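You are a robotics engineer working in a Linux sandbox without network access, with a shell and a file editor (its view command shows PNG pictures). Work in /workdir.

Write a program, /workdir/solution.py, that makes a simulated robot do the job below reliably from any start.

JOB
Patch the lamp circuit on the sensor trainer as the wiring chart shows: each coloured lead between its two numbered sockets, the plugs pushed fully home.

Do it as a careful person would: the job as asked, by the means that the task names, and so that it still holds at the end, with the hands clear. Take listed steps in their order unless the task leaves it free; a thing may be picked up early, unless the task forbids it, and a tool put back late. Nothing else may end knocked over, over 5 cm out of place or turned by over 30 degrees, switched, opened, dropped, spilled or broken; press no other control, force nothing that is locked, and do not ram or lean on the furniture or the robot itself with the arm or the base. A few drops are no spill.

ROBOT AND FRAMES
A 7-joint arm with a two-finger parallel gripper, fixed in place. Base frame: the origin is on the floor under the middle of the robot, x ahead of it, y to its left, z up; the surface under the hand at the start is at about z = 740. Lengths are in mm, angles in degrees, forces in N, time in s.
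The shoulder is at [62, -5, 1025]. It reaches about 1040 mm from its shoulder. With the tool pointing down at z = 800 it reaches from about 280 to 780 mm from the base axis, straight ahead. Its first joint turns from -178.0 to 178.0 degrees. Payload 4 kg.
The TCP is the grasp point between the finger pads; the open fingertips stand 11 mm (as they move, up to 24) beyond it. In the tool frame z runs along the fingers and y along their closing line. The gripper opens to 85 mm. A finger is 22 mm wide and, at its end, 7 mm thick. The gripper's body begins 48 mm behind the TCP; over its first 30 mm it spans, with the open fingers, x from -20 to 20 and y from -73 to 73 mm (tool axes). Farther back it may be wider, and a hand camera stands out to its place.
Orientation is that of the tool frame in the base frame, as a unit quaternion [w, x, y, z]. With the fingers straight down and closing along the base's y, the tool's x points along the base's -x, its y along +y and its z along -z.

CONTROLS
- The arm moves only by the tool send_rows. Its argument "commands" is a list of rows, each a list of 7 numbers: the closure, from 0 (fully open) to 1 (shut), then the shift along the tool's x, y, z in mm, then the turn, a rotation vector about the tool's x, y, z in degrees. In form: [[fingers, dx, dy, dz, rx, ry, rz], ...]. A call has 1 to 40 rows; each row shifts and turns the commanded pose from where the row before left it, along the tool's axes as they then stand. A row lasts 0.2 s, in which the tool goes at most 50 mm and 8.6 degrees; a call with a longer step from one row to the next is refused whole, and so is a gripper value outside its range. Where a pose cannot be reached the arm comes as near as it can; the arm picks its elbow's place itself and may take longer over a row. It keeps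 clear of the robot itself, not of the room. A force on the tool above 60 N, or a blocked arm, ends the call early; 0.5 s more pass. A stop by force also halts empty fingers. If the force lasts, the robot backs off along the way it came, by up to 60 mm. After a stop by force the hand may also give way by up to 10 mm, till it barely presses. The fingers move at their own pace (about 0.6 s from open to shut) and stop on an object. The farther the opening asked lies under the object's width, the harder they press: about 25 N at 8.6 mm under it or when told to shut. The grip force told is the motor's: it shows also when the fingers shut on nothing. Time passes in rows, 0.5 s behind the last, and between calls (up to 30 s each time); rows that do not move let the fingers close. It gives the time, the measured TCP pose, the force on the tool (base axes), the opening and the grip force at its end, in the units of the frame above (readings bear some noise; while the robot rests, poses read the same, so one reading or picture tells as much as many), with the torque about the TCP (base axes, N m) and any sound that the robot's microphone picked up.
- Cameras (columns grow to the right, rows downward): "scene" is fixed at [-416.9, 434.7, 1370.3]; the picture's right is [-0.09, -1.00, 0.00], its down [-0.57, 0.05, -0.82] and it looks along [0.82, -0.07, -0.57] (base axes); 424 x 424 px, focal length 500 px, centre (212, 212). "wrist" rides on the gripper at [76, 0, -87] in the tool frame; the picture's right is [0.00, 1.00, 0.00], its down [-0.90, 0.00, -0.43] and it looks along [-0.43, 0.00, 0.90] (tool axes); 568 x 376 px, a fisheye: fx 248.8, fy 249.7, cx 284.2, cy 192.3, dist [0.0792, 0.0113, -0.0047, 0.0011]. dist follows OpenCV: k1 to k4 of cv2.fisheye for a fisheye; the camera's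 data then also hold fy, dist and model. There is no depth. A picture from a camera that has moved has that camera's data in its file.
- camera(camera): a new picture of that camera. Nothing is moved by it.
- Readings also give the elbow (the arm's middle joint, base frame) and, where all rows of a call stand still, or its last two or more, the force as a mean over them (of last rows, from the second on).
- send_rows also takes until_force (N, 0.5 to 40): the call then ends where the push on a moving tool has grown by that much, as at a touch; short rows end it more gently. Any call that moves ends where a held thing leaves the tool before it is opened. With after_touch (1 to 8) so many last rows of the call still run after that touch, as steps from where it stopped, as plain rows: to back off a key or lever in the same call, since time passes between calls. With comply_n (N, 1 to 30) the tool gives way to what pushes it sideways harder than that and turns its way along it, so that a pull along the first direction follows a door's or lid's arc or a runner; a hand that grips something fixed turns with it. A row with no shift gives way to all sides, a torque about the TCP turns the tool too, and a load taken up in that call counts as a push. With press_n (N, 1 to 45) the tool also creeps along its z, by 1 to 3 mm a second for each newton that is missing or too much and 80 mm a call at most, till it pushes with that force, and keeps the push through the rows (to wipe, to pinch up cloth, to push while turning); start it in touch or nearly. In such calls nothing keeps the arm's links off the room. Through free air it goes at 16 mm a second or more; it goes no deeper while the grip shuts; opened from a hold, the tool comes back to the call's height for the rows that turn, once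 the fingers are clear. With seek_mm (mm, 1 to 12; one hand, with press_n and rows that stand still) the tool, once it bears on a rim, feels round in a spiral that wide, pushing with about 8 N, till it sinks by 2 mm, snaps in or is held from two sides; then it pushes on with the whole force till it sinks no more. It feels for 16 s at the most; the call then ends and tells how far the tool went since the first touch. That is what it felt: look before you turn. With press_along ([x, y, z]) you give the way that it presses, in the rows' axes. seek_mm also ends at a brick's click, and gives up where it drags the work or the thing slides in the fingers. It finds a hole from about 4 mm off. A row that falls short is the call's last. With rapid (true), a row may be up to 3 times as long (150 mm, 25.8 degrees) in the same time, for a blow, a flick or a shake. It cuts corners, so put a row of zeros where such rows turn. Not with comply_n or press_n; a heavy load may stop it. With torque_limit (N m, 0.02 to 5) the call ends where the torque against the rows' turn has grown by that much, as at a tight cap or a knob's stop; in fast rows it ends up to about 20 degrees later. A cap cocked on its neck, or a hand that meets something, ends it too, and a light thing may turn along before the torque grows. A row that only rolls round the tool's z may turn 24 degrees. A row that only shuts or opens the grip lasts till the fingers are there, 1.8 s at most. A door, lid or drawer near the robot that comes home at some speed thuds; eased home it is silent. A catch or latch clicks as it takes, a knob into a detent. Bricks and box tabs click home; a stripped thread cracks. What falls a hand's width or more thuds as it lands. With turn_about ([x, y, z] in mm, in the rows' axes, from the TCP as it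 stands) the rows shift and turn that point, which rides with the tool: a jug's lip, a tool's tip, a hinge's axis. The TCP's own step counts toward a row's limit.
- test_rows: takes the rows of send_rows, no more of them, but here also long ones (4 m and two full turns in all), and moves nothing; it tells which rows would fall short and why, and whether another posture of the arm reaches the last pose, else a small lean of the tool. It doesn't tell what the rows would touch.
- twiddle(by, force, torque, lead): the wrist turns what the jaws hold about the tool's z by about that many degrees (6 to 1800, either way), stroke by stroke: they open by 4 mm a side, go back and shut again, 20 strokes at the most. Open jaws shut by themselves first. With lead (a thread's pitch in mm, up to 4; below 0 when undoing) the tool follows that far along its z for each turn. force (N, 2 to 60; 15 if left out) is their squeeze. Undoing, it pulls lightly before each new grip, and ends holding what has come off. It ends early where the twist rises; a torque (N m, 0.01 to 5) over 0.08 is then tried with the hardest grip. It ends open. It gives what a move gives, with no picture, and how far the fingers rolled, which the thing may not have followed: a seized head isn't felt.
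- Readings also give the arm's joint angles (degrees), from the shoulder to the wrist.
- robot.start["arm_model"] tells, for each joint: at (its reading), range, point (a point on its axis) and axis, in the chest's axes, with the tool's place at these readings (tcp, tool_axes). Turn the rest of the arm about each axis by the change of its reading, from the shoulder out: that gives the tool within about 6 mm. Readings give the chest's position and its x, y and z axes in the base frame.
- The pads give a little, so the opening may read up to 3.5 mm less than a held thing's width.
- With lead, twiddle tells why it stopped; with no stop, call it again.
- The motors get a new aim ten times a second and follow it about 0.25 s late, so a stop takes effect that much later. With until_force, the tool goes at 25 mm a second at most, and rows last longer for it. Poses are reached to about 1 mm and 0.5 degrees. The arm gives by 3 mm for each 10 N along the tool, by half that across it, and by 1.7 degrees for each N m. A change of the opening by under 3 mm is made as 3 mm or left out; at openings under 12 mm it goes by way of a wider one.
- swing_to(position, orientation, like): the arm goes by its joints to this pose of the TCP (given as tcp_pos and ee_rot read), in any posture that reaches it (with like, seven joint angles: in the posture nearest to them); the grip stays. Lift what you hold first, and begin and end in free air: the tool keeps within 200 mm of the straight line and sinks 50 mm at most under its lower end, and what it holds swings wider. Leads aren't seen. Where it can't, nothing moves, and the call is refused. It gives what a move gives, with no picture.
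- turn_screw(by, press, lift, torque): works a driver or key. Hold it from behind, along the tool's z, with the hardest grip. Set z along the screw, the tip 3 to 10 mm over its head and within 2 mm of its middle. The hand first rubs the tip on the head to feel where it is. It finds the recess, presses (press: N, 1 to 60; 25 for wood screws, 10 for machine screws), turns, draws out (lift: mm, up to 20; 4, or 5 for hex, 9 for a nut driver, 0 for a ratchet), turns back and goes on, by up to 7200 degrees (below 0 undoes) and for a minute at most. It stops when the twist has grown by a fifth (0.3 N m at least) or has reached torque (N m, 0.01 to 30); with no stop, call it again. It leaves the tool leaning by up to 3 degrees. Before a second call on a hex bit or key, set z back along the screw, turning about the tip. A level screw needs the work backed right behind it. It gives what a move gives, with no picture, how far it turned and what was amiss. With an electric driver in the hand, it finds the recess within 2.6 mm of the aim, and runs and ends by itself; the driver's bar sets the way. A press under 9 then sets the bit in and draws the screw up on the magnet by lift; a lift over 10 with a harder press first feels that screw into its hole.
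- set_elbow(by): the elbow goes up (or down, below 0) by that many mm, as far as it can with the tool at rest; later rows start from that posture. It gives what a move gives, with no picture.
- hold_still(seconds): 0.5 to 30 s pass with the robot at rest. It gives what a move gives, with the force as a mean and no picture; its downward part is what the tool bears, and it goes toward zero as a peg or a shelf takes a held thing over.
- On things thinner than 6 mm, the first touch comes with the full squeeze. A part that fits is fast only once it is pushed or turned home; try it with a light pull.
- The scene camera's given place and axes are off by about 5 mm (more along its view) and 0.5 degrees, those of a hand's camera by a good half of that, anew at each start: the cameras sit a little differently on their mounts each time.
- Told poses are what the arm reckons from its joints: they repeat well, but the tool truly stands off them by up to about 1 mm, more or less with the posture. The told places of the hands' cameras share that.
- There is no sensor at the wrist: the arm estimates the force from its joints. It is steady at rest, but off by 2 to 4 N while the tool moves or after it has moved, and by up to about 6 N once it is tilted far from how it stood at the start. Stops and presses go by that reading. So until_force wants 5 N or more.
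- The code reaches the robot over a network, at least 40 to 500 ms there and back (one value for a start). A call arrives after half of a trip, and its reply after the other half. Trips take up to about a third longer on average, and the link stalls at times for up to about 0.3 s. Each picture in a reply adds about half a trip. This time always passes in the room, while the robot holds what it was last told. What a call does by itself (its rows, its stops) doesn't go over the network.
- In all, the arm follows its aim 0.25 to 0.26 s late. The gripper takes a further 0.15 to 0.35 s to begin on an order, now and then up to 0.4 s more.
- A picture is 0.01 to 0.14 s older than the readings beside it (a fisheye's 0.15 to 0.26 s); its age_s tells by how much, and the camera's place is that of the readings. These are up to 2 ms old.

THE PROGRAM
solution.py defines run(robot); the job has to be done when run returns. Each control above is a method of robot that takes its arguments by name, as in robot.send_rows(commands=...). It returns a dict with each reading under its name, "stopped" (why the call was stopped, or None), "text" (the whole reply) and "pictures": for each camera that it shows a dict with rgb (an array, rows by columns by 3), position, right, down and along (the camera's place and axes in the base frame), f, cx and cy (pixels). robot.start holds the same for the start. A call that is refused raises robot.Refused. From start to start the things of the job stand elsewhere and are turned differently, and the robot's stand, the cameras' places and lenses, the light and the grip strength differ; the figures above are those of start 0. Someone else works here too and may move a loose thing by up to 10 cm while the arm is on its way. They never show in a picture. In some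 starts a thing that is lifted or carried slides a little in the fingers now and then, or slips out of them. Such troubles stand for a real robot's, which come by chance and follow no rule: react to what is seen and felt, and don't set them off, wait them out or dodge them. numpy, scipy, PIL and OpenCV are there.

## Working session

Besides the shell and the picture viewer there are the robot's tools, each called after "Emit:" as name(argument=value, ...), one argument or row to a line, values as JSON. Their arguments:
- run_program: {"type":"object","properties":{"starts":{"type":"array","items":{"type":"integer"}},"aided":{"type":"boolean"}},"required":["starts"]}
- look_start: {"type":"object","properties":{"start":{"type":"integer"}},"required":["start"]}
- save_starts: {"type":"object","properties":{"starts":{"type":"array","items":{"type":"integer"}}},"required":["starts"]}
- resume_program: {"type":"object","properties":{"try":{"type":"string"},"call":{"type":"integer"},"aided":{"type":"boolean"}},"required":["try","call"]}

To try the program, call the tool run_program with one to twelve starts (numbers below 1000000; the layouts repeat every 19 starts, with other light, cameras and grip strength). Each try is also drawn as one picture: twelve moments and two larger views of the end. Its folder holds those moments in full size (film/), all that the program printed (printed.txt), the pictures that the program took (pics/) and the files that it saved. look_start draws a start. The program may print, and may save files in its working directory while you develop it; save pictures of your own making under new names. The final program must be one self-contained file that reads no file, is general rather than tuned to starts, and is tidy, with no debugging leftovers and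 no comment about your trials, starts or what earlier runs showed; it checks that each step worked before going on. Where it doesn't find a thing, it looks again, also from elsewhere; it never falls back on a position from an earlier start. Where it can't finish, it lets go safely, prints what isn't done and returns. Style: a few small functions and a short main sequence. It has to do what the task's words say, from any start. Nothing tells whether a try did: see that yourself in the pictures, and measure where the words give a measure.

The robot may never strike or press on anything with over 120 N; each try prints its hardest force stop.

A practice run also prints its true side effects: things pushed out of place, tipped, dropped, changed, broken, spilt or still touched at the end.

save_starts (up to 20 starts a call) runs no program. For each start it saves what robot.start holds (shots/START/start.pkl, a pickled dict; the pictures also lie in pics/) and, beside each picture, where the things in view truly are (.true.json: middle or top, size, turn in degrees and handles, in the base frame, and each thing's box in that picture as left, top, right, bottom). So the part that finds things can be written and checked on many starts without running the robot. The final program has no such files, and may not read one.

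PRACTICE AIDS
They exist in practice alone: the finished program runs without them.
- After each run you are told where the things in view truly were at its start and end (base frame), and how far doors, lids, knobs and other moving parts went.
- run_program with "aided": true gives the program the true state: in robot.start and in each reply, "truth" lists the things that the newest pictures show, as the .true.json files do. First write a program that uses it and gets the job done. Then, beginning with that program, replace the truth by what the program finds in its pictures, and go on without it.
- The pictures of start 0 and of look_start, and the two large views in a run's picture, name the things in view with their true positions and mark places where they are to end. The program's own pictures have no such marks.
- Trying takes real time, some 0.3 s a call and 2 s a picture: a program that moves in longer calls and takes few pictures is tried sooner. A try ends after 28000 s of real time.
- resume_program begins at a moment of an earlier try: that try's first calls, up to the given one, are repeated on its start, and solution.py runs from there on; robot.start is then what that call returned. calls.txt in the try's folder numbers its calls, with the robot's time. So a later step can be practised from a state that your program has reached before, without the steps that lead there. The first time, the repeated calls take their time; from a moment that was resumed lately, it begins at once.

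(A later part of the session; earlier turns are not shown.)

```bash
cd /workdir && sed -n 1,480p main.py
```

```text
"""Patches the sensor trainer's lamp circuit as the wiring chart shows."""
from collections import Counter
from contextlib import suppress
from dataclasses import dataclass, field
from itertools import permutations

import cv2
import numpy as np
from scipy.optimize import least_squares
from scipy.spatial.transform import Rotation

# Lengths are in mm, angles in degrees, forces in N.
UP = np.array([0.0, 0.0, 1.0])
COLOURS = ("red", "purple", "green", "black", "blue")

# The trainer. Its frame: origin at the middle of the top's front edge,
# u to the right along the front, n from the front to the back, z up.
LENGTH, DEPTH, HEIGHT = 380.0, 80.0, 62.0
PITCH, SOCKET_Z = 37.0, -30.0
STRIP_COLOURS = ((200, 140, 40), (205, 55, 50), (70, 140, 75), (125, 120, 120), (70, 115, 185))
# The chart: its lean, the length of its row of dots, its half width and the tints of its inks.
CHART_LEAN, CHART_SPAN, CHART_HALF = 20.0, 315.0, 200.0
INK_TINTS = {"red": (1.0, -0.2), "purple": (1.0, 1.1), "green": (-0.7, -0.65), "black": (0.15, -0.15),
             "blue": (-0.35, 0.65)}
# A plug: half width and half length of its body, length and radius of its pin.
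HALF_W, HALF_L, PIN, PIN_RADIUS = 5.5, 15.0, 16.0, 2.0
# How far it stands out of a socket, and its length from the tip to the body's rounded tail edge.
STICK_OUT, SEEN_LENGTH = 42.0, 45.1
# A lead that hangs from one plug: the hand's height and lean, and where (u, n) from the hand its far end lands.
HANG_HEIGHT, HANG_LEAN, LANDING = 375.0, 30.0, np.array([10.0, -40.0])
# A lead that is laid out as a U: the places (u, n) of its right plug and of the right half of its cable.
U_PLUG, U_CABLE = np.array([42.0, 0.0]), np.array([[52.0, -45.0], [60.0, -90.0], [45.0, -122.0], [15.0, -135.0]])
# The arm: its shoulder, and the wrist's least and greatest distance and greatest bearing from there.
SHOULDER, ARM_NEAR, ARM_REACH, ARM_ASIDE = np.array([60.0, 0.0, 1025.0]), 385.0, 712.0, 80.0
# The hand: how far the wrist stands behind the TCP and the shut fingertips beyond it, and two openings.
WRIST, FINGERTIP, FULL_GAP, NARROW_GAP = 310.0, 24.0, 85.5, 18.0
# The hand's height over a plug before it goes down, and how far behind the plug's middle it grips.
HOVER, GRIP_BACK = 112.0, 4.0
# The force that stops a careful move, and the force for each mm by which the hand is held back.
GUARD, STIFFNESS = 9.0, 2.0
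# The middle of the area in which the trainer's top is looked for.
WORKPLACE = np.array([400.0, 400.0, 740.0 + HEIGHT])
# The score from which a plug that is seen from afar is believed.
SURE = 0.57


class Trouble(Exception):
    """A step did not work."""


class OutOfReach(Trouble):
    """The arm fell short of a pose."""


# ------------------------------------------------------------------- geometry

def heading(yaw):
    return np.array([np.cos(np.radians(yaw)), np.sin(np.radians(yaw)), 0.0])


def bearing(vector):
    return np.degrees(np.arctan2(vector[1], vector[0]))


def wrap(angle):
    return (angle + 180.0) % 360.0 - 180.0


def turn(vector):
    return Rotation.from_rotvec(vector, degrees=True).as_matrix()


def distance(a, b):
    return np.linalg.norm(np.subtract(a, b), axis=-1)


def ramp(x, low, high):
    return np.clip((x - low) / (high - low), 0.0, 1.0)


def lattice(*axes):
    return np.stack(np.meshgrid(*axes, indexing="ij"), -1).reshape(-1, len(axes))


def disc(size):
    return cv2.getStructuringElement(cv2.MORPH_ELLIPSE, (size, size))


def socket_u(socket):
    return (socket - 5.5) * PITCH


@dataclass
class Frame:
    """An origin and three axes (as columns) in the base frame."""
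    origin: np.ndarray
    axes: np.ndarray

    @property
    def yaw(self):
        return bearing(self.axes[:, 1])

    def world(self, local):
        return self.origin + np.asarray(local, float) @ self.axes.T

    def local(self, point):
        return (np.asarray(point, float) - self.origin) @ self.axes

    def grid(self, xs, ys, z=0.0):
        """Points of the frame's plane z: columns xs, rows ys."""
        x, y = np.meshgrid(xs, ys)
        return self.world(np.stack([x, y, np.full(x.shape, z)], -1))


def level(origin, yaw):
    """A level frame: y along the heading yaw, x to its right, z up."""
    return Frame(np.asarray(origin, float), np.column_stack([heading(yaw - 90), heading(yaw), UP]))


class View:
    """A picture with its camera; mount corrects the camera's given place and axes."""

    def __init__(self, picture, mount=(0.0,) * 6):
        self.picture, self.rgb = picture, picture["rgb"]
        self.smooth = cv2.GaussianBlur(self.rgb.astype(np.float32), (0, 0), 0.6)
        axes = np.column_stack([picture["right"], picture["down"], picture["along"]])
        self.eye = np.asarray(picture["position"], float) + axes @ mount[:3]
        self.axes = axes @ turn(mount[3:])

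    def project(self, points):
        pic = self.picture
        x, y, z = np.moveaxis((np.asarray(points, float) - self.eye) @ self.axes, -1, 0)
        if pic.get("model") == "fisheye":
            radius = np.hypot(x, y) + 1e-9
            angle = np.minimum(np.arctan2(radius, z), 1.5)
            scale = angle * np.polyval([*pic["dist"][::-1], 1.0], angle ** 2) / radius
        else:
            scale = 1.0 / np.maximum(z, 1e-3)
        return np.stack([pic["cx"] + pic["f"] * x * scale,
                         pic["cy"] + pic.get("fy", pic["f"]) * y * scale], -1)

    def plan(self, image, frame, xs, ys, z=0.0):
        """An image of this view as a plan of the frame's plane z: columns xs, rows ys."""
        return cv2.remap(image, self.project(frame.grid(xs, ys, z)).astype(np.float32), None, cv2.INTER_LINEAR)


def tints(rgb):
    """log(R/G), log(B/G) and log brightness."""
    r, g, b = np.log(rgb.astype(np.float32) + 6).transpose(2, 0, 1)
    return np.dstack([r - g, b - g, (r + g + b) / 3])


# --------------------------------------------------------- seeing the trainer

def search_trainer(view, near, span):
    """The trainer's rough frame within span of a point, by its row of coloured strips; None if unseen."""
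    step, white, weights = 4.0, 230.0, np.float32([1, 1, 0.3])
    us, ns = np.arange(-188, 189, step), np.arange(6, 44, step)
    model = np.full((len(ns), len(us), 3), white, np.float32)
    strips = np.array(STRIP_COLOURS)[np.clip((us + 5 * PITCH) // (2 * PITCH), 0, 4).astype(int)]
    model[(ns > 19) & (ns < 32)] = 0.8 * strips + 0.2 * white
    model = tints(cv2.GaussianBlur(model, (0, 0), 1.0)) * weights
    grid = np.arange(-span - 200, span + 200, step)
    plan = tints(view.plan(view.rgb, level(near, 90.0), grid, grid)) * weights
    plan += np.random.default_rng(0).normal(0, 0.03, plan.shape).astype(np.float32)  # no flat areas to match
    middle, best = float(-grid[0] / step), (0.5, None)
    for yaw in np.arange(0.0, 360.0, 3.0):
        turned = cv2.warpAffine(plan, cv2.getRotationMatrix2D((middle, middle), yaw - 90, 1), plan.shape[:2],
                                borderMode=cv2.BORDER_REPLICATE)
        _, score, _, (x, y) = cv2.minMaxLoc(cv2.matchTemplate(turned, model, cv2.TM_CCOEFF_NORMED))
        if score > best[0]:
            best = score, level(level(near, yaw).world([grid[x] - us[0], grid[y] - ns[0], 0]), yaw)
    return best[1]


def top_print(us, ns):
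    """Where the trainer's top is printed with module outlines and name strips."""
    u, n = np.meshgrid(us, ns)
    side = np.abs((u + 5 * PITCH) % (2 * PITCH) - PITCH)
    module = (np.abs(u) < 5 * PITCH) & (side < 36) & (n > 3) & (n < 77)
    blank = (side < 35) & (n > 4) & (n < 76) & ((n < 19) | (n > 32))
    return module & ~blank


def peak(scores):
    """Height and sub-pixel place (column, row) of a score map's peak; height 0 at the map's rim."""
    _, top, _, (x, y) = cv2.minMaxLoc(scores)
    if not (0 < x < scores.shape[1] - 1 and 0 < y < scores.shape[0] - 1):
        return 0.0, None
    before, after = scores[[y, y - 1], [x - 1, x]], scores[[y, y + 1], [x + 1, x]]
    return top, np.array([x, y]) + 0.5 * (before - after) / (before + after - 2 * top - 1e-9)


def trainer_marks(view, trainer, reach):
    """Corners of the print found within reach of where they are expected: rows of u, n, column, row."""
    step, marks = 0.25, []
    grey = view.rgb.astype(np.float32).mean(2)
    size = np.array(grey.shape[::-1])
    for u in (np.arange(6) - 2.5) * 2 * PITCH:
        for n0, n1, half in ((1, 13, 8), (14, 37, 6), (68, 79, 8)):
            u0, u1 = max(u - half, -188), min(u + half, 188)
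            corners = view.project(trainer.grid([u0, u1], [n0, n1]))
            if corners.min() < 3 or (corners > size - 4).any():
                continue
            us, ns = np.arange(u0, u1, step) + step / 2, np.arange(n0, n1, step) + step / 2
            model = cv2.GaussianBlur(np.float32(~top_print(us, ns)), (0, 0), 1.5)
            seen = view.plan(grey, trainer, np.arange(u0 - reach, u1 + reach, step) + step / 2,
                             np.arange(n0 - reach, n1 + reach, step) + step / 2)
            score, place = peak(cv2.matchTemplate(seen, model, cv2.TM_CCOEFF_NORMED))
            if score > 0.62:
                mark = np.array([u, (n0 + n1) / 2])
                marks.append([*mark, *view.project(trainer.world([*(mark + place * step - reach), 0]))])
    return np.array(marks).reshape(-1, 4)


def mark_errors(view, trainer, marks):
    return view.project(trainer.world(np.c_[marks[:, :2], np.zeros(len(marks))])) - marks[:, 2:]


def fit_trainer(view, trainer, height_slack=1.0):
    """The trainer's exact frame from a rough one; None if its print is not there."""
    height = trainer.origin[2]
    for reach in (10, 3):
        marks = trainer_marks(view, trainer, reach)
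        if len(marks) < 4:
            return None

        def errors(x):
            return np.r_[mark_errors(view, level(x[:3], x[3]), marks).ravel(), 0.3 * (x[2] - height) / height_slack]

        x = np.r_[trainer.origin, trainer.yaw]
        for scale in (3.0, 0.6):
            x = least_squares(errors, x, loss="cauchy", f_scale=scale).x
        trainer = level(x[:3], x[3])
    good = marks[np.hypot(*mark_errors(view, trainer, marks).T) < 1.5]
    return trainer if len(good) >= 4 and np.ptp(good[:, 0]) > PITCH else None


def locate_trainer(view, former, height_slack=1.0):
    """The trainer's frame in a hand camera's view, also if it has been moved; None if unseen."""
    near = fit_trainer(view, former, height_slack)
    if near and distance(near.origin[:2], former.origin[:2]) < 5:
        return near
    rough = search_trainer(view, former.origin, 150)
    return rough and fit_trainer(view, rough, height_slack) or near


def fit_mount(pictures, frames):
    """The hand camera's mount and the trainer's frame that agree with all pictures, and the error (px)."""
    marks = [trainer_marks(View(p), f, 3) for p, f in zip(pictures, frames)]

    def errors(x):
        return [mark_errors(View(p, x[4:]), level(x[:3], x[3]), m) for p, m in zip(pictures, marks)]

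    def cost(x):
        return np.r_[np.concatenate(errors(x)).ravel(), x[4:7] / 6, x[7:] / 0.6]

    x = np.r_[frames[-1].origin, frames[-1].yaw, np.zeros(6)]
    for scale in (5.0, 0.6):
        x = least_squares(cost, x, loss="soft_l1", f_scale=scale).x
    return x[4:], level(x[:3], x[3]), max(np.median(np.hypot(*e.T)) for e in errors(x))


# ---------------------------------------------------------- reading the chart

def dot_row(rgb):
    """The ten evenly spaced dark dots of the chart's diagram, left to right, in a flat view of it."""
    light = rgb.max(2).astype(np.float32)
    ink = cv2.GaussianBlur(1 - light / (cv2.morphologyEx(light, cv2.MORPH_CLOSE, disc(25)) + 1), (0, 0), 2.5)
    spots = np.argwhere((ink > 0.3) & (ink == cv2.dilate(ink, disc(15))) & (light > 0))[:, ::-1]
    part, skew = np.meshgrid(np.linspace(0, 1, 10), np.linspace(-0.24, 0.24, 25))
    part += skew * part * (1 - part)
    best = 0.3, []
    for first, last in permutations(spots, 2):
        across, down = last - first
        if 220 < across < 460 and abs(down) < 0.5 * across:
            rows = np.float32(first + part[..., None] * (last - first))
            scores = cv2.remap(ink, rows, None, cv2.INTER_LINEAR).min(1)
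            if scores.max() > best[0]:
                best = scores.max(), rows[scores.argmax()]
    return best[1]


def stem_colour(rgb, dot):
    """The colour of the line that runs down from a dot."""
    patch = cv2.getRectSubPix(rgb, (21, 7), (float(dot[0]), float(dot[1]) + 12))
    across = tints(np.median(patch, axis=0)[None])[0]
    tint = across[5:-5][across[5:-5, 2].argmin()] - across[across[:, 2].argmax()]
    return min(INK_TINTS, key=lambda colour: distance(tint[:2] / max(-tint[2], 0.05), INK_TINTS[colour]))


def read_chart(view, trainer):
    """The two sockets of each colour and the frame of the chart's foot; None if it cannot be read."""
    board = Frame(trainer.world([0, 120, -HEIGHT]), trainer.axes @ turn([90 - CHART_LEAN, 0, 0]))
    xs, ys = np.arange(-380.0, 380.0), np.arange(380.0, 40.0, -1)
    flat = view.plan(view.rgb, board, xs, ys)
    dots = dot_row(flat)
    names = [stem_colour(flat, dot) for dot in dots]
    wiring = {colour: [k for k, name in enumerate(names, 1) if name == colour] for colour in COLOURS}
    if any(len(sockets) != 2 for sockets in wiring.values()):
        return None
    rays = np.array([board.world([xs[0] + x, ys[0] - y, 0]) for x, y in dots[[0, -1]]]) - view.eye
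    rays /= np.abs(rays[:, 2:])
    left, right = view.eye + rays * CHART_SPAN / distance(*rays)
    row = level((left + right) / 2, bearing(right - left) + 90)
    height = row.origin[2] - board.origin[2]
    return wiring, level(row.world([0, -height * np.tan(np.radians(CHART_LEAN)), -height]), row.yaw)


# ----------------------------------------------------------- seeing the leads

def unblend(smooth):
    """A picture whose thin lines, which blend with their ground, are given their full colour."""
    ground = cv2.medianBlur(np.uint8(smooth), 11) + np.float32(1)
    dark = (1 - smooth / ground)[..., :2].max(2, keepdims=True)
    gain = 1 + ramp(dark, 0.15, 0.28) * (0.58 / np.clip(dark, 0.28, 0.58) - 1)
    return np.clip(ground + (smooth - ground) * gain, 0, 255)


def colour_maps(smooth):
    """How much each pixel looks like each lead, and like the wooden table, 0 to 1."""
    a, b, _ = tints(smooth).transpose(2, 0, 1)
    light = smooth.max(2)
    purple = ramp(b, -0.12, 0.12) * ramp(a, 0.25, 0.45)
    green = ramp(a + 0.3 * b, -0.05, -0.3) * ramp(a, 0.25, 0.05) * ramp(b, -0.2, -0.35) * ramp(light, 235, 215)
    blue = ramp(b - a, -0.3, 0.1) * ramp(a, 0.35, 0.2) * ramp(b, -0.15, 0.05) * ramp(smooth.min(2), 235, 205)
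    red = ramp(a + 0.6 * b, 0.25, 0.55) * ramp(a, 0.45, 0.65) * (1 - cv2.dilate(np.maximum(purple, blue), disc(3)))
    wide, narrow = (light / (cv2.morphologyEx(light, cv2.MORPH_CLOSE, disc(size)) + 1) for size in (41, 11))
    glare = ramp(cv2.morphologyEx(smooth.min(2), cv2.MORPH_CLOSE, disc(21)), 130, 200)
    black = np.maximum(ramp(wide - 0.12 * glare, 0.75, 0.5) * ramp(b, -0.8, -0.55), ramp(narrow, 0.68, 0.48))
    black *= 1 - cv2.dilate(np.maximum.reduce([red, purple, green, blue]), disc(3))
    wood = np.maximum(ramp(b, -0.33, -0.43), ramp(light, 238, 248))
    return {"red": red, "purple": purple, "green": green, "black": black, "blue": blue, "wood": wood}


def silhouette(view, frame, low, high):
    """The picture's mask of a box between two corners given in a frame."""
    ticks = [np.linspace(a, b, 2 + int((b - a) / 12)) for a, b in zip(low, high)]
    mask = np.zeros(view.rgb.shape[:2], np.uint8)
    long = int(np.argmax([len(t) for t in ticks]))
    for a, b in zip(ticks[long], ticks[long][1:]):
        slab = lattice(*[(a, b) if i == long else t for i, t in enumerate(ticks)])
        cv2.fillConvexPoly(mask, cv2.convexHull(np.int32(view.project(frame.world(slab)).round())), 1)
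    return mask > 0


def hand_mask(view, tool, gap):
    """Where the hand, or the dark corners of the fisheye, fill the picture."""
    tip, side = FINGERTIP - 13 * (gap / FULL_GAP) ** 2, gap / 2
    rows, columns = np.indices(view.rgb.shape[:2])
    mask = np.hypot(columns - view.picture["cx"], rows - view.picture["cy"]) > 1.17 * view.picture["f"]
    for half, inner, outer, back, front in ((12.5, -1, 10, 40, -1.5), (15, -1, 20, 50, 15), (20, -1, 32, 65, 38),
                                            (20, 10, 48, 80, 50), (20, 20, 66, 92, 64)):
        for sign in (-1, 1):
            near, far = sorted([sign * (side + inner), sign * (side + outer)])
            mask |= silhouette(view, tool, (-half, near, tip - back), (half, far, tip - front))
    return mask | (rows > 0.9 * len(rows))


@dataclass(eq=False)
class Plug:
    """A loose plug: a frame at the middle of its body with y along the pin, and how sure the find is."""
    colour: str
    frame: Frame
    score: float


def plug_probes():
    """Points that tell a plug's outline: rows of (along, across) as parts of its half size,
    (along, across) in mm on top of that, and the weight of its own colour there."""
    sides = lattice(np.linspace(-0.75, 0.75, 7), [-1, 1])
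    ends = lattice([-1, 1], [-0.55, 0, 0.55])
    groups = [(sides, sides * [0, -1.2], 0.35), (ends, ends * [-1.2, 0], 0.2), (sides * [1, 0.25], 0, 0.2),
              (ends * 0, lattice([-19, -22, -25], [-1, 1]), 0.25),
              (sides, sides * [0, 1.2], -0.4), (sides, sides * [0, 3.0], -0.3),
              (ends[3:], [1.2, 0], -0.15), (ends[3:] * 0, lattice([21, 25, 29], [0]), -0.15),
              (lattice([-1], [-0.95, 0.95]), [-2.0, 0], -0.12)]
    return np.vstack([np.c_[part, np.broadcast_to(extra, part.shape), np.full(len(part), weight / len(part))]
                      for part, extra, weight in groups])


PROBES = plug_probes()


def other_colours(plans, colour):
    return np.maximum.reduce([plans[other] for other in COLOURS if other != colour])


def table_top(wood):
    """The table's top in a plan: the convex outline of all wide areas of wood."""
    top, wide = np.zeros(wood.shape, np.uint8), cv2.erode(np.uint8(wood > 0.8), disc(25))
    if wide.any():
        cv2.fillConvexPoly(top, cv2.convexHull(cv2.findNonZero(wide)), 1)
    return cv2.dilate(top, disc(27))


class Table:
    """A plan of the leads in a hand camera's view, in the trainer's frame, at a lying plug's axis."""
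    STEP, LEFT, FRONT, Z = 0.8, -480.0, -380.0, HALF_W - HEIGHT

    def __init__(self, view, job):
        self.trainer, self.eye = job.trainer, job.trainer.local(view.eye)
        self.us, self.ns = np.arange(self.LEFT, -self.LEFT, self.STEP), np.arange(self.FRONT, 140, self.STEP)
        hidden = (hand_mask(view, job.arm.tool, job.arm.opening)
                  | silhouette(view, self.trainer, (-LENGTH / 2 - 1, -1, -HEIGHT), (LENGTH / 2 + 1, DEPTH + 1, 0))
                  | silhouette(view, self.trainer, (-170, 40, 0), (200, 75, 22)))
        self.solid = np.outer(np.abs(self.ns - DEPTH / 2) < DEPTH / 2, np.abs(self.us) < LENGTH / 2)
        for u in map(socket_u, job.plugged):
            hidden |= silhouette(view, self.trainer, (u - 7, -STICK_OUT, SOCKET_Z - 7), (u + 7, 0, SOCKET_Z + 7))
            self.solid |= np.outer((self.ns > -STICK_OUT) & (self.ns < 0), np.abs(self.us - u) < HALF_W)
        self.bodies, self.leads = (
            {name: view.plan(np.float32(image * ~hidden), self.trainer, self.us, self.ns, self.Z)
             for name, image in colour_maps(picture).items()} for picture in (view.smooth, unblend(view.smooth)))
        self.top = table_top(self.bodies["wood"])
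        for colour, (left, right) in job.wiring.items():
            if not job.empty(colour):
                self.leads[colour][:, (self.us < socket_u(left) - 60) | (self.us > socket_u(right) + 60)] = 0

    def place(self, point):
        return self.trainer.local(point)[..., :2]

    def cell(self, places):
        return np.float32((places - np.array([self.LEFT, self.FRONT])) / self.STEP)

    def at(self, plan, places):
        """A plan's values at places (u, n)."""
        cells = self.cell(places)
        rows = cells.reshape((1,) * (3 - cells.ndim) + cells.shape)
        return cv2.remap(np.float32(plan), rows, None, cv2.INTER_LINEAR).reshape(cells.shape[:-1])

    def share(self, plan, frame, half_width, back, front):
        """A plan's mean over a strip along a frame's y."""
        points = frame.grid(np.arange(-half_width, half_width + 0.1), np.arange(back, front + 0.1))
        return float(self.at(plan, self.place(points)).mean())

    def clearance(self, colour, edge=True):
        """A plan of the distance to the trainer, the leads but for one and, if asked, the table's edge."""
        leads = (other_colours(self.leads, colour) > 0.5) & (cv2.dilate(self.leads[colour], disc(9)) < 0.4)
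        leads = cv2.morphologyEx(np.uint8(leads), cv2.MORPH_OPEN, disc(3))
        free = (1 - (leads | self.solid)) * (self.top if edge else 1)
        return cv2.distanceTransform(free, cv2.DIST_L2, 5) * self.STEP

    def plug_fit(self, own, others, poses):
        """How well a plug at each pose (u, n, angle) explains the colours; other leads may cover it."""
        slope = (poses[0, :2] - self.eye[:2]) / (self.eye[2] - self.Z)
        angle = np.radians(poses[:, 2:])
        along, across = np.c_[np.cos(angle), np.sin(angle)], np.c_[-np.sin(angle), np.cos(angle)]
        s = np.outer(HALF_L + HALF_W * np.abs(along @ slope), PROBES[:, 0]) + PROBES[:, 2]
        t = np.outer(HALF_W + HALF_W * np.abs(across @ slope), PROBES[:, 1]) + PROBES[:, 3]
        places = poses[:, None, :2] + s[..., None] * along[:, None] + t[..., None] * across[:, None]
        return self.at(own, places) @ PROBES[:, 4] + 0.4 * self.at(others, places) @ np.maximum(PROBES[:, 4], 0)

    def plugs(self, colour):
        """The loose plugs of a colour that may lie in view, the surest first."""
        own, others = self.bodies[colour], other_colours(self.bodies, colour)
        thick = cv2.GaussianBlur(own, (0, 0), 3.0 / self.STEP) - cv2.GaussianBlur(own, (0, 0), 14.0 / self.STEP)
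        seeds = np.argwhere((thick > 0.33) & (thick == cv2.dilate(thick, np.ones((15, 15)))))
        found = []
        for row, column in sorted(seeds, key=lambda s: -thick[tuple(s)])[:20]:
            s, t, angle = lattice(np.arange(-14, 15, 2.0), [-2.0, 0.0, 2.0], np.arange(0, 360, 8.0)).T
            cos, sin = np.cos(np.radians(angle)), np.sin(np.radians(angle))
            poses = np.c_[self.us[column] + s * cos - t * sin, self.ns[row] + s * sin + t * cos, angle]
            for size in (1.0, 0.4, 0.15):
                best = poses[np.argmax(self.plug_fit(own, others, poses))]
                poses = best + size * lattice(*[np.arange(-3.0, 4.0)] * 3) * [0.7, 0.7, 2.5]
            frame = level(self.trainer.world([*best[:2], self.Z]), self.trainer.yaw - 90 + best[2])
            if self.share(self.top, frame, 8, -10, 15) > 0.6:
                found.append(Plug(colour, frame, float(self.plug_fit(own, others, best[None])[0])))
        return distinct(found)

    def cable(self, plug, length):
        """Frames that face a plug along its cable, by their way from its middle, as far as it can be followed."""
        course = [level(plug.frame.world([0, -22, 0]), plug.frame.yaw)]
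        for _ in range(26, length, 4):
            ways = [level(course[-1].origin, course[-1].yaw + bend) for bend in sorted(range(-24, 25, 4), key=abs)]
            fits = [self.share(self.leads[plug.colour], way, 1, -13, -3) for way in ways]
            if max(fits) < 0.3:
                break
            way = ways[int(np.argmax(np.round(fits, 2)))]
            course.append(level(way.world([0, -4, 0]), way.yaw))
```

```bash
cd /workdir && sed -n 480,860p main.py
```

```text
            course.append(level(way.world([0, -4, 0]), way.yaw))
        return dict(zip(range(22, length, 4), course))

    def clutter(self, plug, cable):
        """A plan of all that is not this plug or this stretch of its cable."""
        own, pin = np.zeros((2, *self.top.shape), np.uint8)
        for mask, points, width in ((own, [frame.origin for frame in cable.values()], 10),
                                    (own, plug.frame.grid([0], [-22, 11])[:, 0], 17),
                                    (pin, plug.frame.grid([0], [15, 30])[:, 0], 8)):
            cv2.polylines(mask, [np.int32(self.cell(self.place(points)).round())], False, 1, int(width / self.STEP))
        cables = cv2.GaussianBlur(ramp(self.bodies["black"], 0.45, 0.75), (0, 0), 1.5 / self.STEP)
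        bodies = {**self.bodies, "black": cv2.dilate(ramp(cables, 0.56, 0.7), disc(3))}  # without the table's seams
        leads = np.maximum(bodies[plug.colour] * (1 - own), other_colours(bodies, plug.colour) - self.leads[plug.colour])
        return np.maximum(ramp(leads, 0.45, 0.75) * (1 - pin), self.solid)


def distinct(plugs):
    """The likely finds, the surest first, each plug only once."""
    kept = []
    for plug in sorted(plugs, key=lambda p: -p.score):
        if plug.score > 0.35 and not any((np.abs(k.frame.local(plug.frame.origin)[:2]) < [9, 28]).all() for k in kept):
            kept.append(plug)
    return kept


def rise(profile, places):
    """Where a profile rises most steeply."""
    return places[np.gradient(cv2.GaussianBlur(profile[None], (0, 0), 4)[0]).argmax()]


@dataclass
class Hold:
    """How a plug sits in the hand: its pin's tip in the tool's frame, and the angle by which it points down."""
    tip: np.ndarray
    pitch: float = 0.0


def flat_hold(x, z):
    """The hold on a plug that lies flat with its middle at (x, z) in the tool's frame."""
    return Hold(np.array([x + HALF_L + PIN, 0.0, z]))


def tilted_hold(eye, tip, tail):
    """The hold that shows a plug's tip and the top of its tail where a flat plug would have them.
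    A cable may tilt a plug as it lies: on its front edge or its pin, or back on its tail."""
    pitches = np.arange(-7.0, 28.0, 0.5)
    cos, sin = np.cos(np.radians(pitches)), np.sin(np.radians(pitches))
    drops = np.minimum(np.where(sin > 0, PIN, 2 * PIN) * sin, HALF_W - PIN_RADIUS)
    tips = eye + np.outer(1 + drops / (tip[2] - eye[2]), tip - eye)
    xs = tips[:, 0] - SEEN_LENGTH * cos + HALF_W * sin
    zs = tips[:, 2] - SEEN_LENGTH * sin - HALF_W * cos
    best = np.abs(eye[0] + (xs - eye[0]) * (tail[2] - eye[2]) / (zs - eye[2]) - tail[0]).argmin()
    return Hold(tips[best], pitches[best]) if abs(pitches[best]) > 2.5 else Hold(tip)


def plug_in_hand(view, tool, colour, expected):
    """How the held plug is seen to sit in the hand; its pin must point forward."""
    light, own = np.log(view.rgb[..., :2].astype(np.float32).sum(2) + 10), colour_maps(view.smooth)[colour]
    warmth = tints(view.rgb) @ np.float32([1, -1, 0])
    x, _, z = expected.tip
    xs, ys = np.arange(x - 9, x + 9, 0.1), np.arange(-9, 9.01, 0.1)
    tip = rise(view.plan(warmth, tool, xs, ys[np.abs(ys) < 1.5], z).mean(0), xs)
    front = tip - PIN
    across = view.plan(light, tool, np.arange(front - 5.3, front - 2.8, 0.1), ys, z + 2).mean(1)
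    left, right = rise(-across[ys < -3], ys[ys < -3]), rise(across[ys > 3], ys[ys > 3])
    y = (left + right) / 2 if 9.5 < right - left < 11.5 else 0.0
    xs = np.arange(tip - 40, tip - 56, -0.1)
    along = view.plan(light, tool, xs, y + ys[np.abs(np.abs(ys) - 4) < 0.45], z - HALF_W).mean(0)
    tail = rise(np.maximum.accumulate(along), xs)
    body = view.plan(own, tool, np.arange(front - 10, front - 3), np.arange(-3, 4), z - HALF_W).mean()
    pin = view.plan(own, tool, np.arange(front + 2, front + 8), np.arange(-1, 2), z).mean()
    if body < 0.5 or pin > 0.75:
        raise Trouble(f"no {colour} plug is seen pin first in the fingers")
    return tilted_hold(tool.local(view.eye), np.array([tip, y, z]), np.array([tail, y, z - HALF_W]))


def plug_in_socket(view, trainer, own, socket):
    """How much a socket shows of a plug's colour: along the body, and where a loose plug bares its pin."""
    us = socket_u(socket) + np.arange(-1, 1.1, 0.5)
    return [view.plan(own, trainer, us, np.arange(*ns, 0.25), SOCKET_Z + HALF_W).mean() for ns in ((-27, -8), (-3, -1))]


# -------------------------------------------------------------------- the arm

def tool_axes(yaw, lean=0.0):
    """Fingers down, the camera's side toward the heading yaw; a lean tips the fingers that way."""
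    return np.column_stack([heading(yaw), heading(yaw - 90), -UP]) @ turn([0, lean, 0])


def wrist(point, yaw, lean):
    """Where the wrist stands from the shoulder, for a pose of the hand."""
    return point - WRIST * tool_axes(yaw, lean)[:, 2] - SHOULDER


def within_reach(point, yaw=0.0, lean=0.0):
    """The nearest place at the same height that the hand reaches."""
    x, y, z = wrist(point, yaw, lean)
    return point - np.array([x, y, 0]) * max(0.0, 1 - np.sqrt(ARM_REACH ** 2 - z ** 2) / np.hypot(x, y))


def hang_lean(point, yaw):
    """The lean of a hand that carries a hanging lead: less where it would bring the wrist near the shoulder
    or beside it, so that the arm stays clear of the robot's body."""
    for lean in np.arange(HANG_LEAN, 0, -5):
        place = wrist(point, yaw, lean)
        if np.hypot(*place[:2]) > ARM_NEAR and abs(bearing(place)) < ARM_ASIDE:
            return lean
    return 0.0


def overreach(point):
    return distance(point, within_reach(point))


class Arm:
    """Moves the hand in the base frame and keeps the newest readings."""

    def __init__(self, robot):
        self.robot, self.reading, self.gap = robot, robot.start, FULL_GAP
        self.mount, self.heard_snap = np.zeros(6), False
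        self.eye = self.tool.local(robot.start["pictures"]["wrist"]["position"])

    @property
    def tool(self):
        w, x, y, z = self.reading["ee_rot"]
        return Frame(np.array(self.reading["tcp_pos"], float), Rotation.from_quat([x, y, z, w]).as_matrix())

    @property
    def yaw(self):
        return self.tool.yaw + 90

    @property
    def lean(self):
        return np.degrees(np.arcsin(self.tool.axes[:, 2] @ heading(self.yaw)))

    @property
    def opening(self):
        return self.reading["finger_gap"]

    @property
    def push(self):
        """The force with which the hand presses toward its camera's side."""
        return -self.tool.axes[:, 0] @ self.reading["contact_force"]

    @property
    def holds_plug(self):
        return self.gap == 0 and 8.5 < self.opening < 16.0

    def send(self, steps, rest=0, guard=None):
        """Runs rows of shift and turn, then rows of rest; a guard is the force that stops them."""
        rows = [[1 - self.gap / FULL_GAP, *map(float, step)] for step in steps + [np.zeros(6)] * rest]
        options = {"until_force": guard} if guard else {}
        for first in range(0, len(rows), 40):
            try:
                self.reading = self.robot.send_rows(commands=rows[first:first + 40], **options)
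            except self.robot.Refused as refusal:
                raise Trouble(f"a move was refused: {refusal}") from refusal
            self.heard_snap |= "snap" in self.reading["text"]
            if self.reading["stopped"]:
                raise Trouble(f"a move was stopped: {self.reading['stopped']}")

    def grip(self, gap):
        self.gap = gap
        self.send([], rest=2)

    def advance(self, length):
        """Shifts the aim toward the camera's side, and waits for the force to settle."""
        count = int(abs(length) / 5) + 1
        self.send([[length / count, 0, 0, 0, 0, 0]] * count, rest=2)

    def move(self, position, yaw=None, lean=0.0, stride=40.0, rest=0, guard=None):
        """Goes straight to a pose, turning the way round that the last joint allows."""
        tool, joint = self.tool, self.reading["joint angles"][6]
        swing = 0.0 if yaw is None else wrap(yaw - self.yaw)
        if abs(swing) > 20:
            twist = joint + wrap(self.yaw - bearing(tool.origin) - joint)
            swing = wrap(yaw - bearing(position)) - twist + wrap(bearing(position) - bearing(tool.origin))
        shift = position - tool.origin
        count = int(max(np.linalg.norm(shift) / stride, np.hypot(swing, lean - self.lean) / 7.5)) + 1
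        axes, steps = tool.axes, []
        for part in np.arange(1, count + 1) / count:
            after = tool_axes(self.yaw + part * swing, self.lean + part * (lean - self.lean))
            steps.append(np.r_[shift @ axes / count, Rotation.from_matrix(axes.T @ after).as_rotvec(degrees=True)])
            axes = after
        self.send(steps, rest, guard)
        if distance(self.tool.origin, position) > 8:
            raise OutOfReach("a place is out of reach")

    def creep(self, position, yaw=None, lean=0.0):
        """A slow move that stops where the hand meets something or a cable comes taut. Where a leaning hand
        falls short, it first goes ahead and upright, which takes the elbow away from the robot's body."""
        try:
            self.move(position, yaw, lean, stride=15, guard=GUARD)
        except OutOfReach:
            if self.lean < 3:
                raise
            ahead = within_reach(self.tool.origin + [70, 0, 0], self.yaw, self.lean)
            self.move(ahead, lean=self.lean, stride=15, guard=GUARD)
            for place in (self.tool.origin, position):
                self.move(within_reach(place), yaw, stride=15, guard=GUARD)

    def lower(self, z):
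        """Goes down to a height, gently at the end, where a touch stops it."""
        x, y, height = self.tool.origin
        if height > z + 20:
            self.creep(np.array([x, y, z + 16]))
        with suppress(Trouble):
            self.move(np.array([x, y, z]), stride=2, guard=6)

    def view(self):
        return View(self.robot.camera(camera="wrist")["pictures"]["wrist"], self.mount)

    def look_from(self, eye, yaw, lean=0.0):
        """Takes a picture with the hand's camera at a place, or as near to it as the arm gets."""
        try:
            self.move(within_reach(eye - tool_axes(yaw, lean) @ self.eye, yaw, lean), yaw, lean, rest=2)
        except OutOfReach:
            self.send([], rest=2)
        return self.view()


# ------------------------------------------------------------ getting to know

@dataclass
class Job:
    """What is known of the work so far."""
    arm: Arm
    trainer: Frame
    wiring: dict
    chart: Frame
    table: Table = None
    plugged: dict = field(default_factory=dict)  # socket: colour
    snapped: set = field(default_factory=set)  # sockets whose plug was heard to snap home
    bare: set = field(default_factory=set)  # sockets whose plug showed its pin in the newest survey
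    tries: Counter = field(default_factory=Counter)  # by colour, and by socket for the further pushes
    misses: Counter = field(default_factory=Counter)  # by socket
    sought: list = field(default_factory=list)  # where plugs were gone for since a plug was last taken
    grips: list = field(default_factory=list)  # where the fingers have shut since then
    mirages: list = field(default_factory=list)  # where a closer look showed no plug

    @property
    def height(self):
        """The hand's height over the table."""
        return self.trainer.local(self.arm.tool.origin)[2] + HEIGHT

    @property
    def home(self):
        return self.snapped - self.bare

    def empty(self, colour):
        return [socket for socket in self.wiring[colour] if socket not in self.plugged]

    def above(self, place, height):
        """The point at a height over a place (u, n) of the table."""
        return self.trainer.world([*place[:2], height - HEIGHT])

    def refit(self, trainer):
        """Takes over a new find of the trainer, which stays at its height."""
        if trainer:
            self.trainer = level([*trainer.origin[:2], self.trainer.origin[2]], trainer.yaw)
        return bool(trainer)


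def spot_trainer(arm):
    """The trainer's rough frame, from the scene camera or else from the hand's, high over the table."""
    trainer = search_trainer(View(arm.robot.camera(camera="scene")["pictures"]["scene"]), WORKPLACE, 450)
    for yaw in (45, 10, 80):
        trainer = trainer or search_trainer(arm.look_from(500 * heading(yaw) + 1200 * UP, yaw, 30), WORKPLACE, 450)
    if not trainer:
        raise Trouble("the trainer is not found")
    return trainer


def calibrate(arm, trainer):
    """Finds how the hand's camera sits, from three views of the trainer; gives the trainer's exact frame."""
    pictures, frames = [], []
    arm.mount = np.zeros(6)
    for eye, yaw, lean in (((0, 0, 340), 0, 30), ((-50, 30, 190), 80, 0), ((50, 30, 190), -80, 0), ((0, 0, 200), 0, 10)):
        view = arm.look_from(trainer.world(eye), trainer.yaw + yaw, lean)
        found = locate_trainer(view, trainer, 8)
        if found:
            pictures, frames, trainer = pictures + [view.picture], frames + [found], found
        if len(frames) == 3:
            arm.mount, trainer, error = fit_mount(pictures, frames)
            if error < 0.8:
                return trainer, View(pictures[0], arm.mount)
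            break
    raise Trouble("the views of the trainer do not agree")


def begin(arm):
    """Finds the trainer, reads the chart and sets up the job."""
    trainer, view = calibrate(arm, spot_trainer(arm))
    chart = read_chart(view, trainer)
    for eye in ((0, -60, 340), (-90, 20, 340), (90, 20, 340)):
        chart = chart or read_chart(arm.look_from(trainer.world(eye), trainer.yaw, 35), trainer)
    if not chart:
        raise Trouble("the chart cannot be read")
    return Job(arm, trainer, *chart)


def survey(job):
    """Looks over the whole work: where the trainer stands, what is plugged in, where the leads lie."""
    job.arm.gap = FULL_GAP
    for _ in range(3):
        former = job.trainer
        view = job.arm.look_from(former.world([0, -60, 260]), former.yaw, 5)
        if not job.refit(locate_trainer(view, former)):
            job.refit(locate_trainer(job.arm.look_from(former.world([0, 0, 340]), former.yaw, 25), former))
        elif distance(job.trainer.origin, former.origin) < 15:
            break
    else:
        raise Trouble("the trainer is not seen")
    maps, job.bare = colour_maps(view.smooth), set()
    for socket, colour in list(job.plugged.items()):
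        body, front = plug_in_socket(view, job.trainer, maps[colour], socket)
        if front < 0.35 and body < 0.2:
            del job.plugged[socket]
            job.snapped.discard(socket)
        elif front < 0.35:
            job.bare.add(socket)
    job.table = Table(view, job)


def loose_plugs(job, table, colour):
    """The plugs of a lead that a plan shows, but for those that a closer look has ruled out."""
    return [plug for plug in table.plugs(colour)
            if plug.score > 0.7 or all(distance(plug.frame.origin, place) > 10 for place in job.mirages)]


def believed(plugs, count):
    return plugs[:1] + [plug for plug in plugs[1:count] if plug.score > SURE]


def find_plugs(job, colour):
    """The loose plugs of a lead, the surest first; looks from other sides while one is missing,
    and from right above where it is unsure which way two of them point."""
    plugs, count = loose_plugs(job, job.table, colour), len(job.empty(colour))
    for eye in ((260, -60, 230), (-220, -40, 230), (0, -140, 220)):
        if sum(plug.score > SURE for plug in plugs) < count:
            view = job.arm.look_from(job.trainer.world(eye), job.trainer.yaw, 5)
            plugs = distinct(plugs + loose_plugs(job, Table(view, job), colour))
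    if not plugs:
        raise Trouble(f"no loose {colour} plug is seen")
    plugs = believed(plugs, count)
    if count == 2 and plugs[-1].score < 0.7:
        middle = job.table.place(np.mean([plug.frame.origin for plug in plugs], 0))
        view = job.arm.look_from(job.above(middle - [0, 15], 240), job.trainer.yaw)
        plugs = believed(distinct(plugs + loose_plugs(job, Table(view, job), colour)), count)
    return plugs


def look_closely(job, rough):
    """Looks down on a plug; gives that view's plan and the plug's exact place."""
    job.arm.gap = NARROW_GAP
    table = Table(job.arm.look_from(rough.frame.world([0, 20, 200]), rough.frame.yaw), job)
    plugs = [plug for plug in table.plugs(rough.colour) if plug.score > 0.62]
    plug = min(plugs, key=lambda plug: distance(plug.frame.origin, rough.frame.origin), default=None)
    if not plug or distance(plug.frame.origin, rough.frame.origin) > 22:
        job.mirages.append(rough.frame.origin)
        raise Trouble(f"the {rough.colour} plug is not where it was seen")
    return table, plug


# ------------------------------------------------------------------- planning

def next_lead(job):
    """The lead to work on: from left to right, so that the loops leave the table free on their right."""
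    order = sorted(job.wiring, key=job.wiring.get)
    return next((colour for colour in order if job.empty(colour) and job.tries[colour] < 12), None)


def loop_depth(sockets, places):
    """How far places (u, n) lie within the loop that a lead makes between two sockets; below 0 outside."""
    left, right = map(socket_u, sockets)
    half, angle = (right - left) / 2, np.linspace(0, np.pi, 40)
    loop = np.c_[left + half + half * np.cos(angle), (half / 2 - 170) * np.abs(np.sin(angle)) ** 0.6]
    return np.array([cv2.pointPolygonTest(np.float32(loop), (float(u), float(n)), True) for u, n in places])


def in_the_way(job, colour):
```

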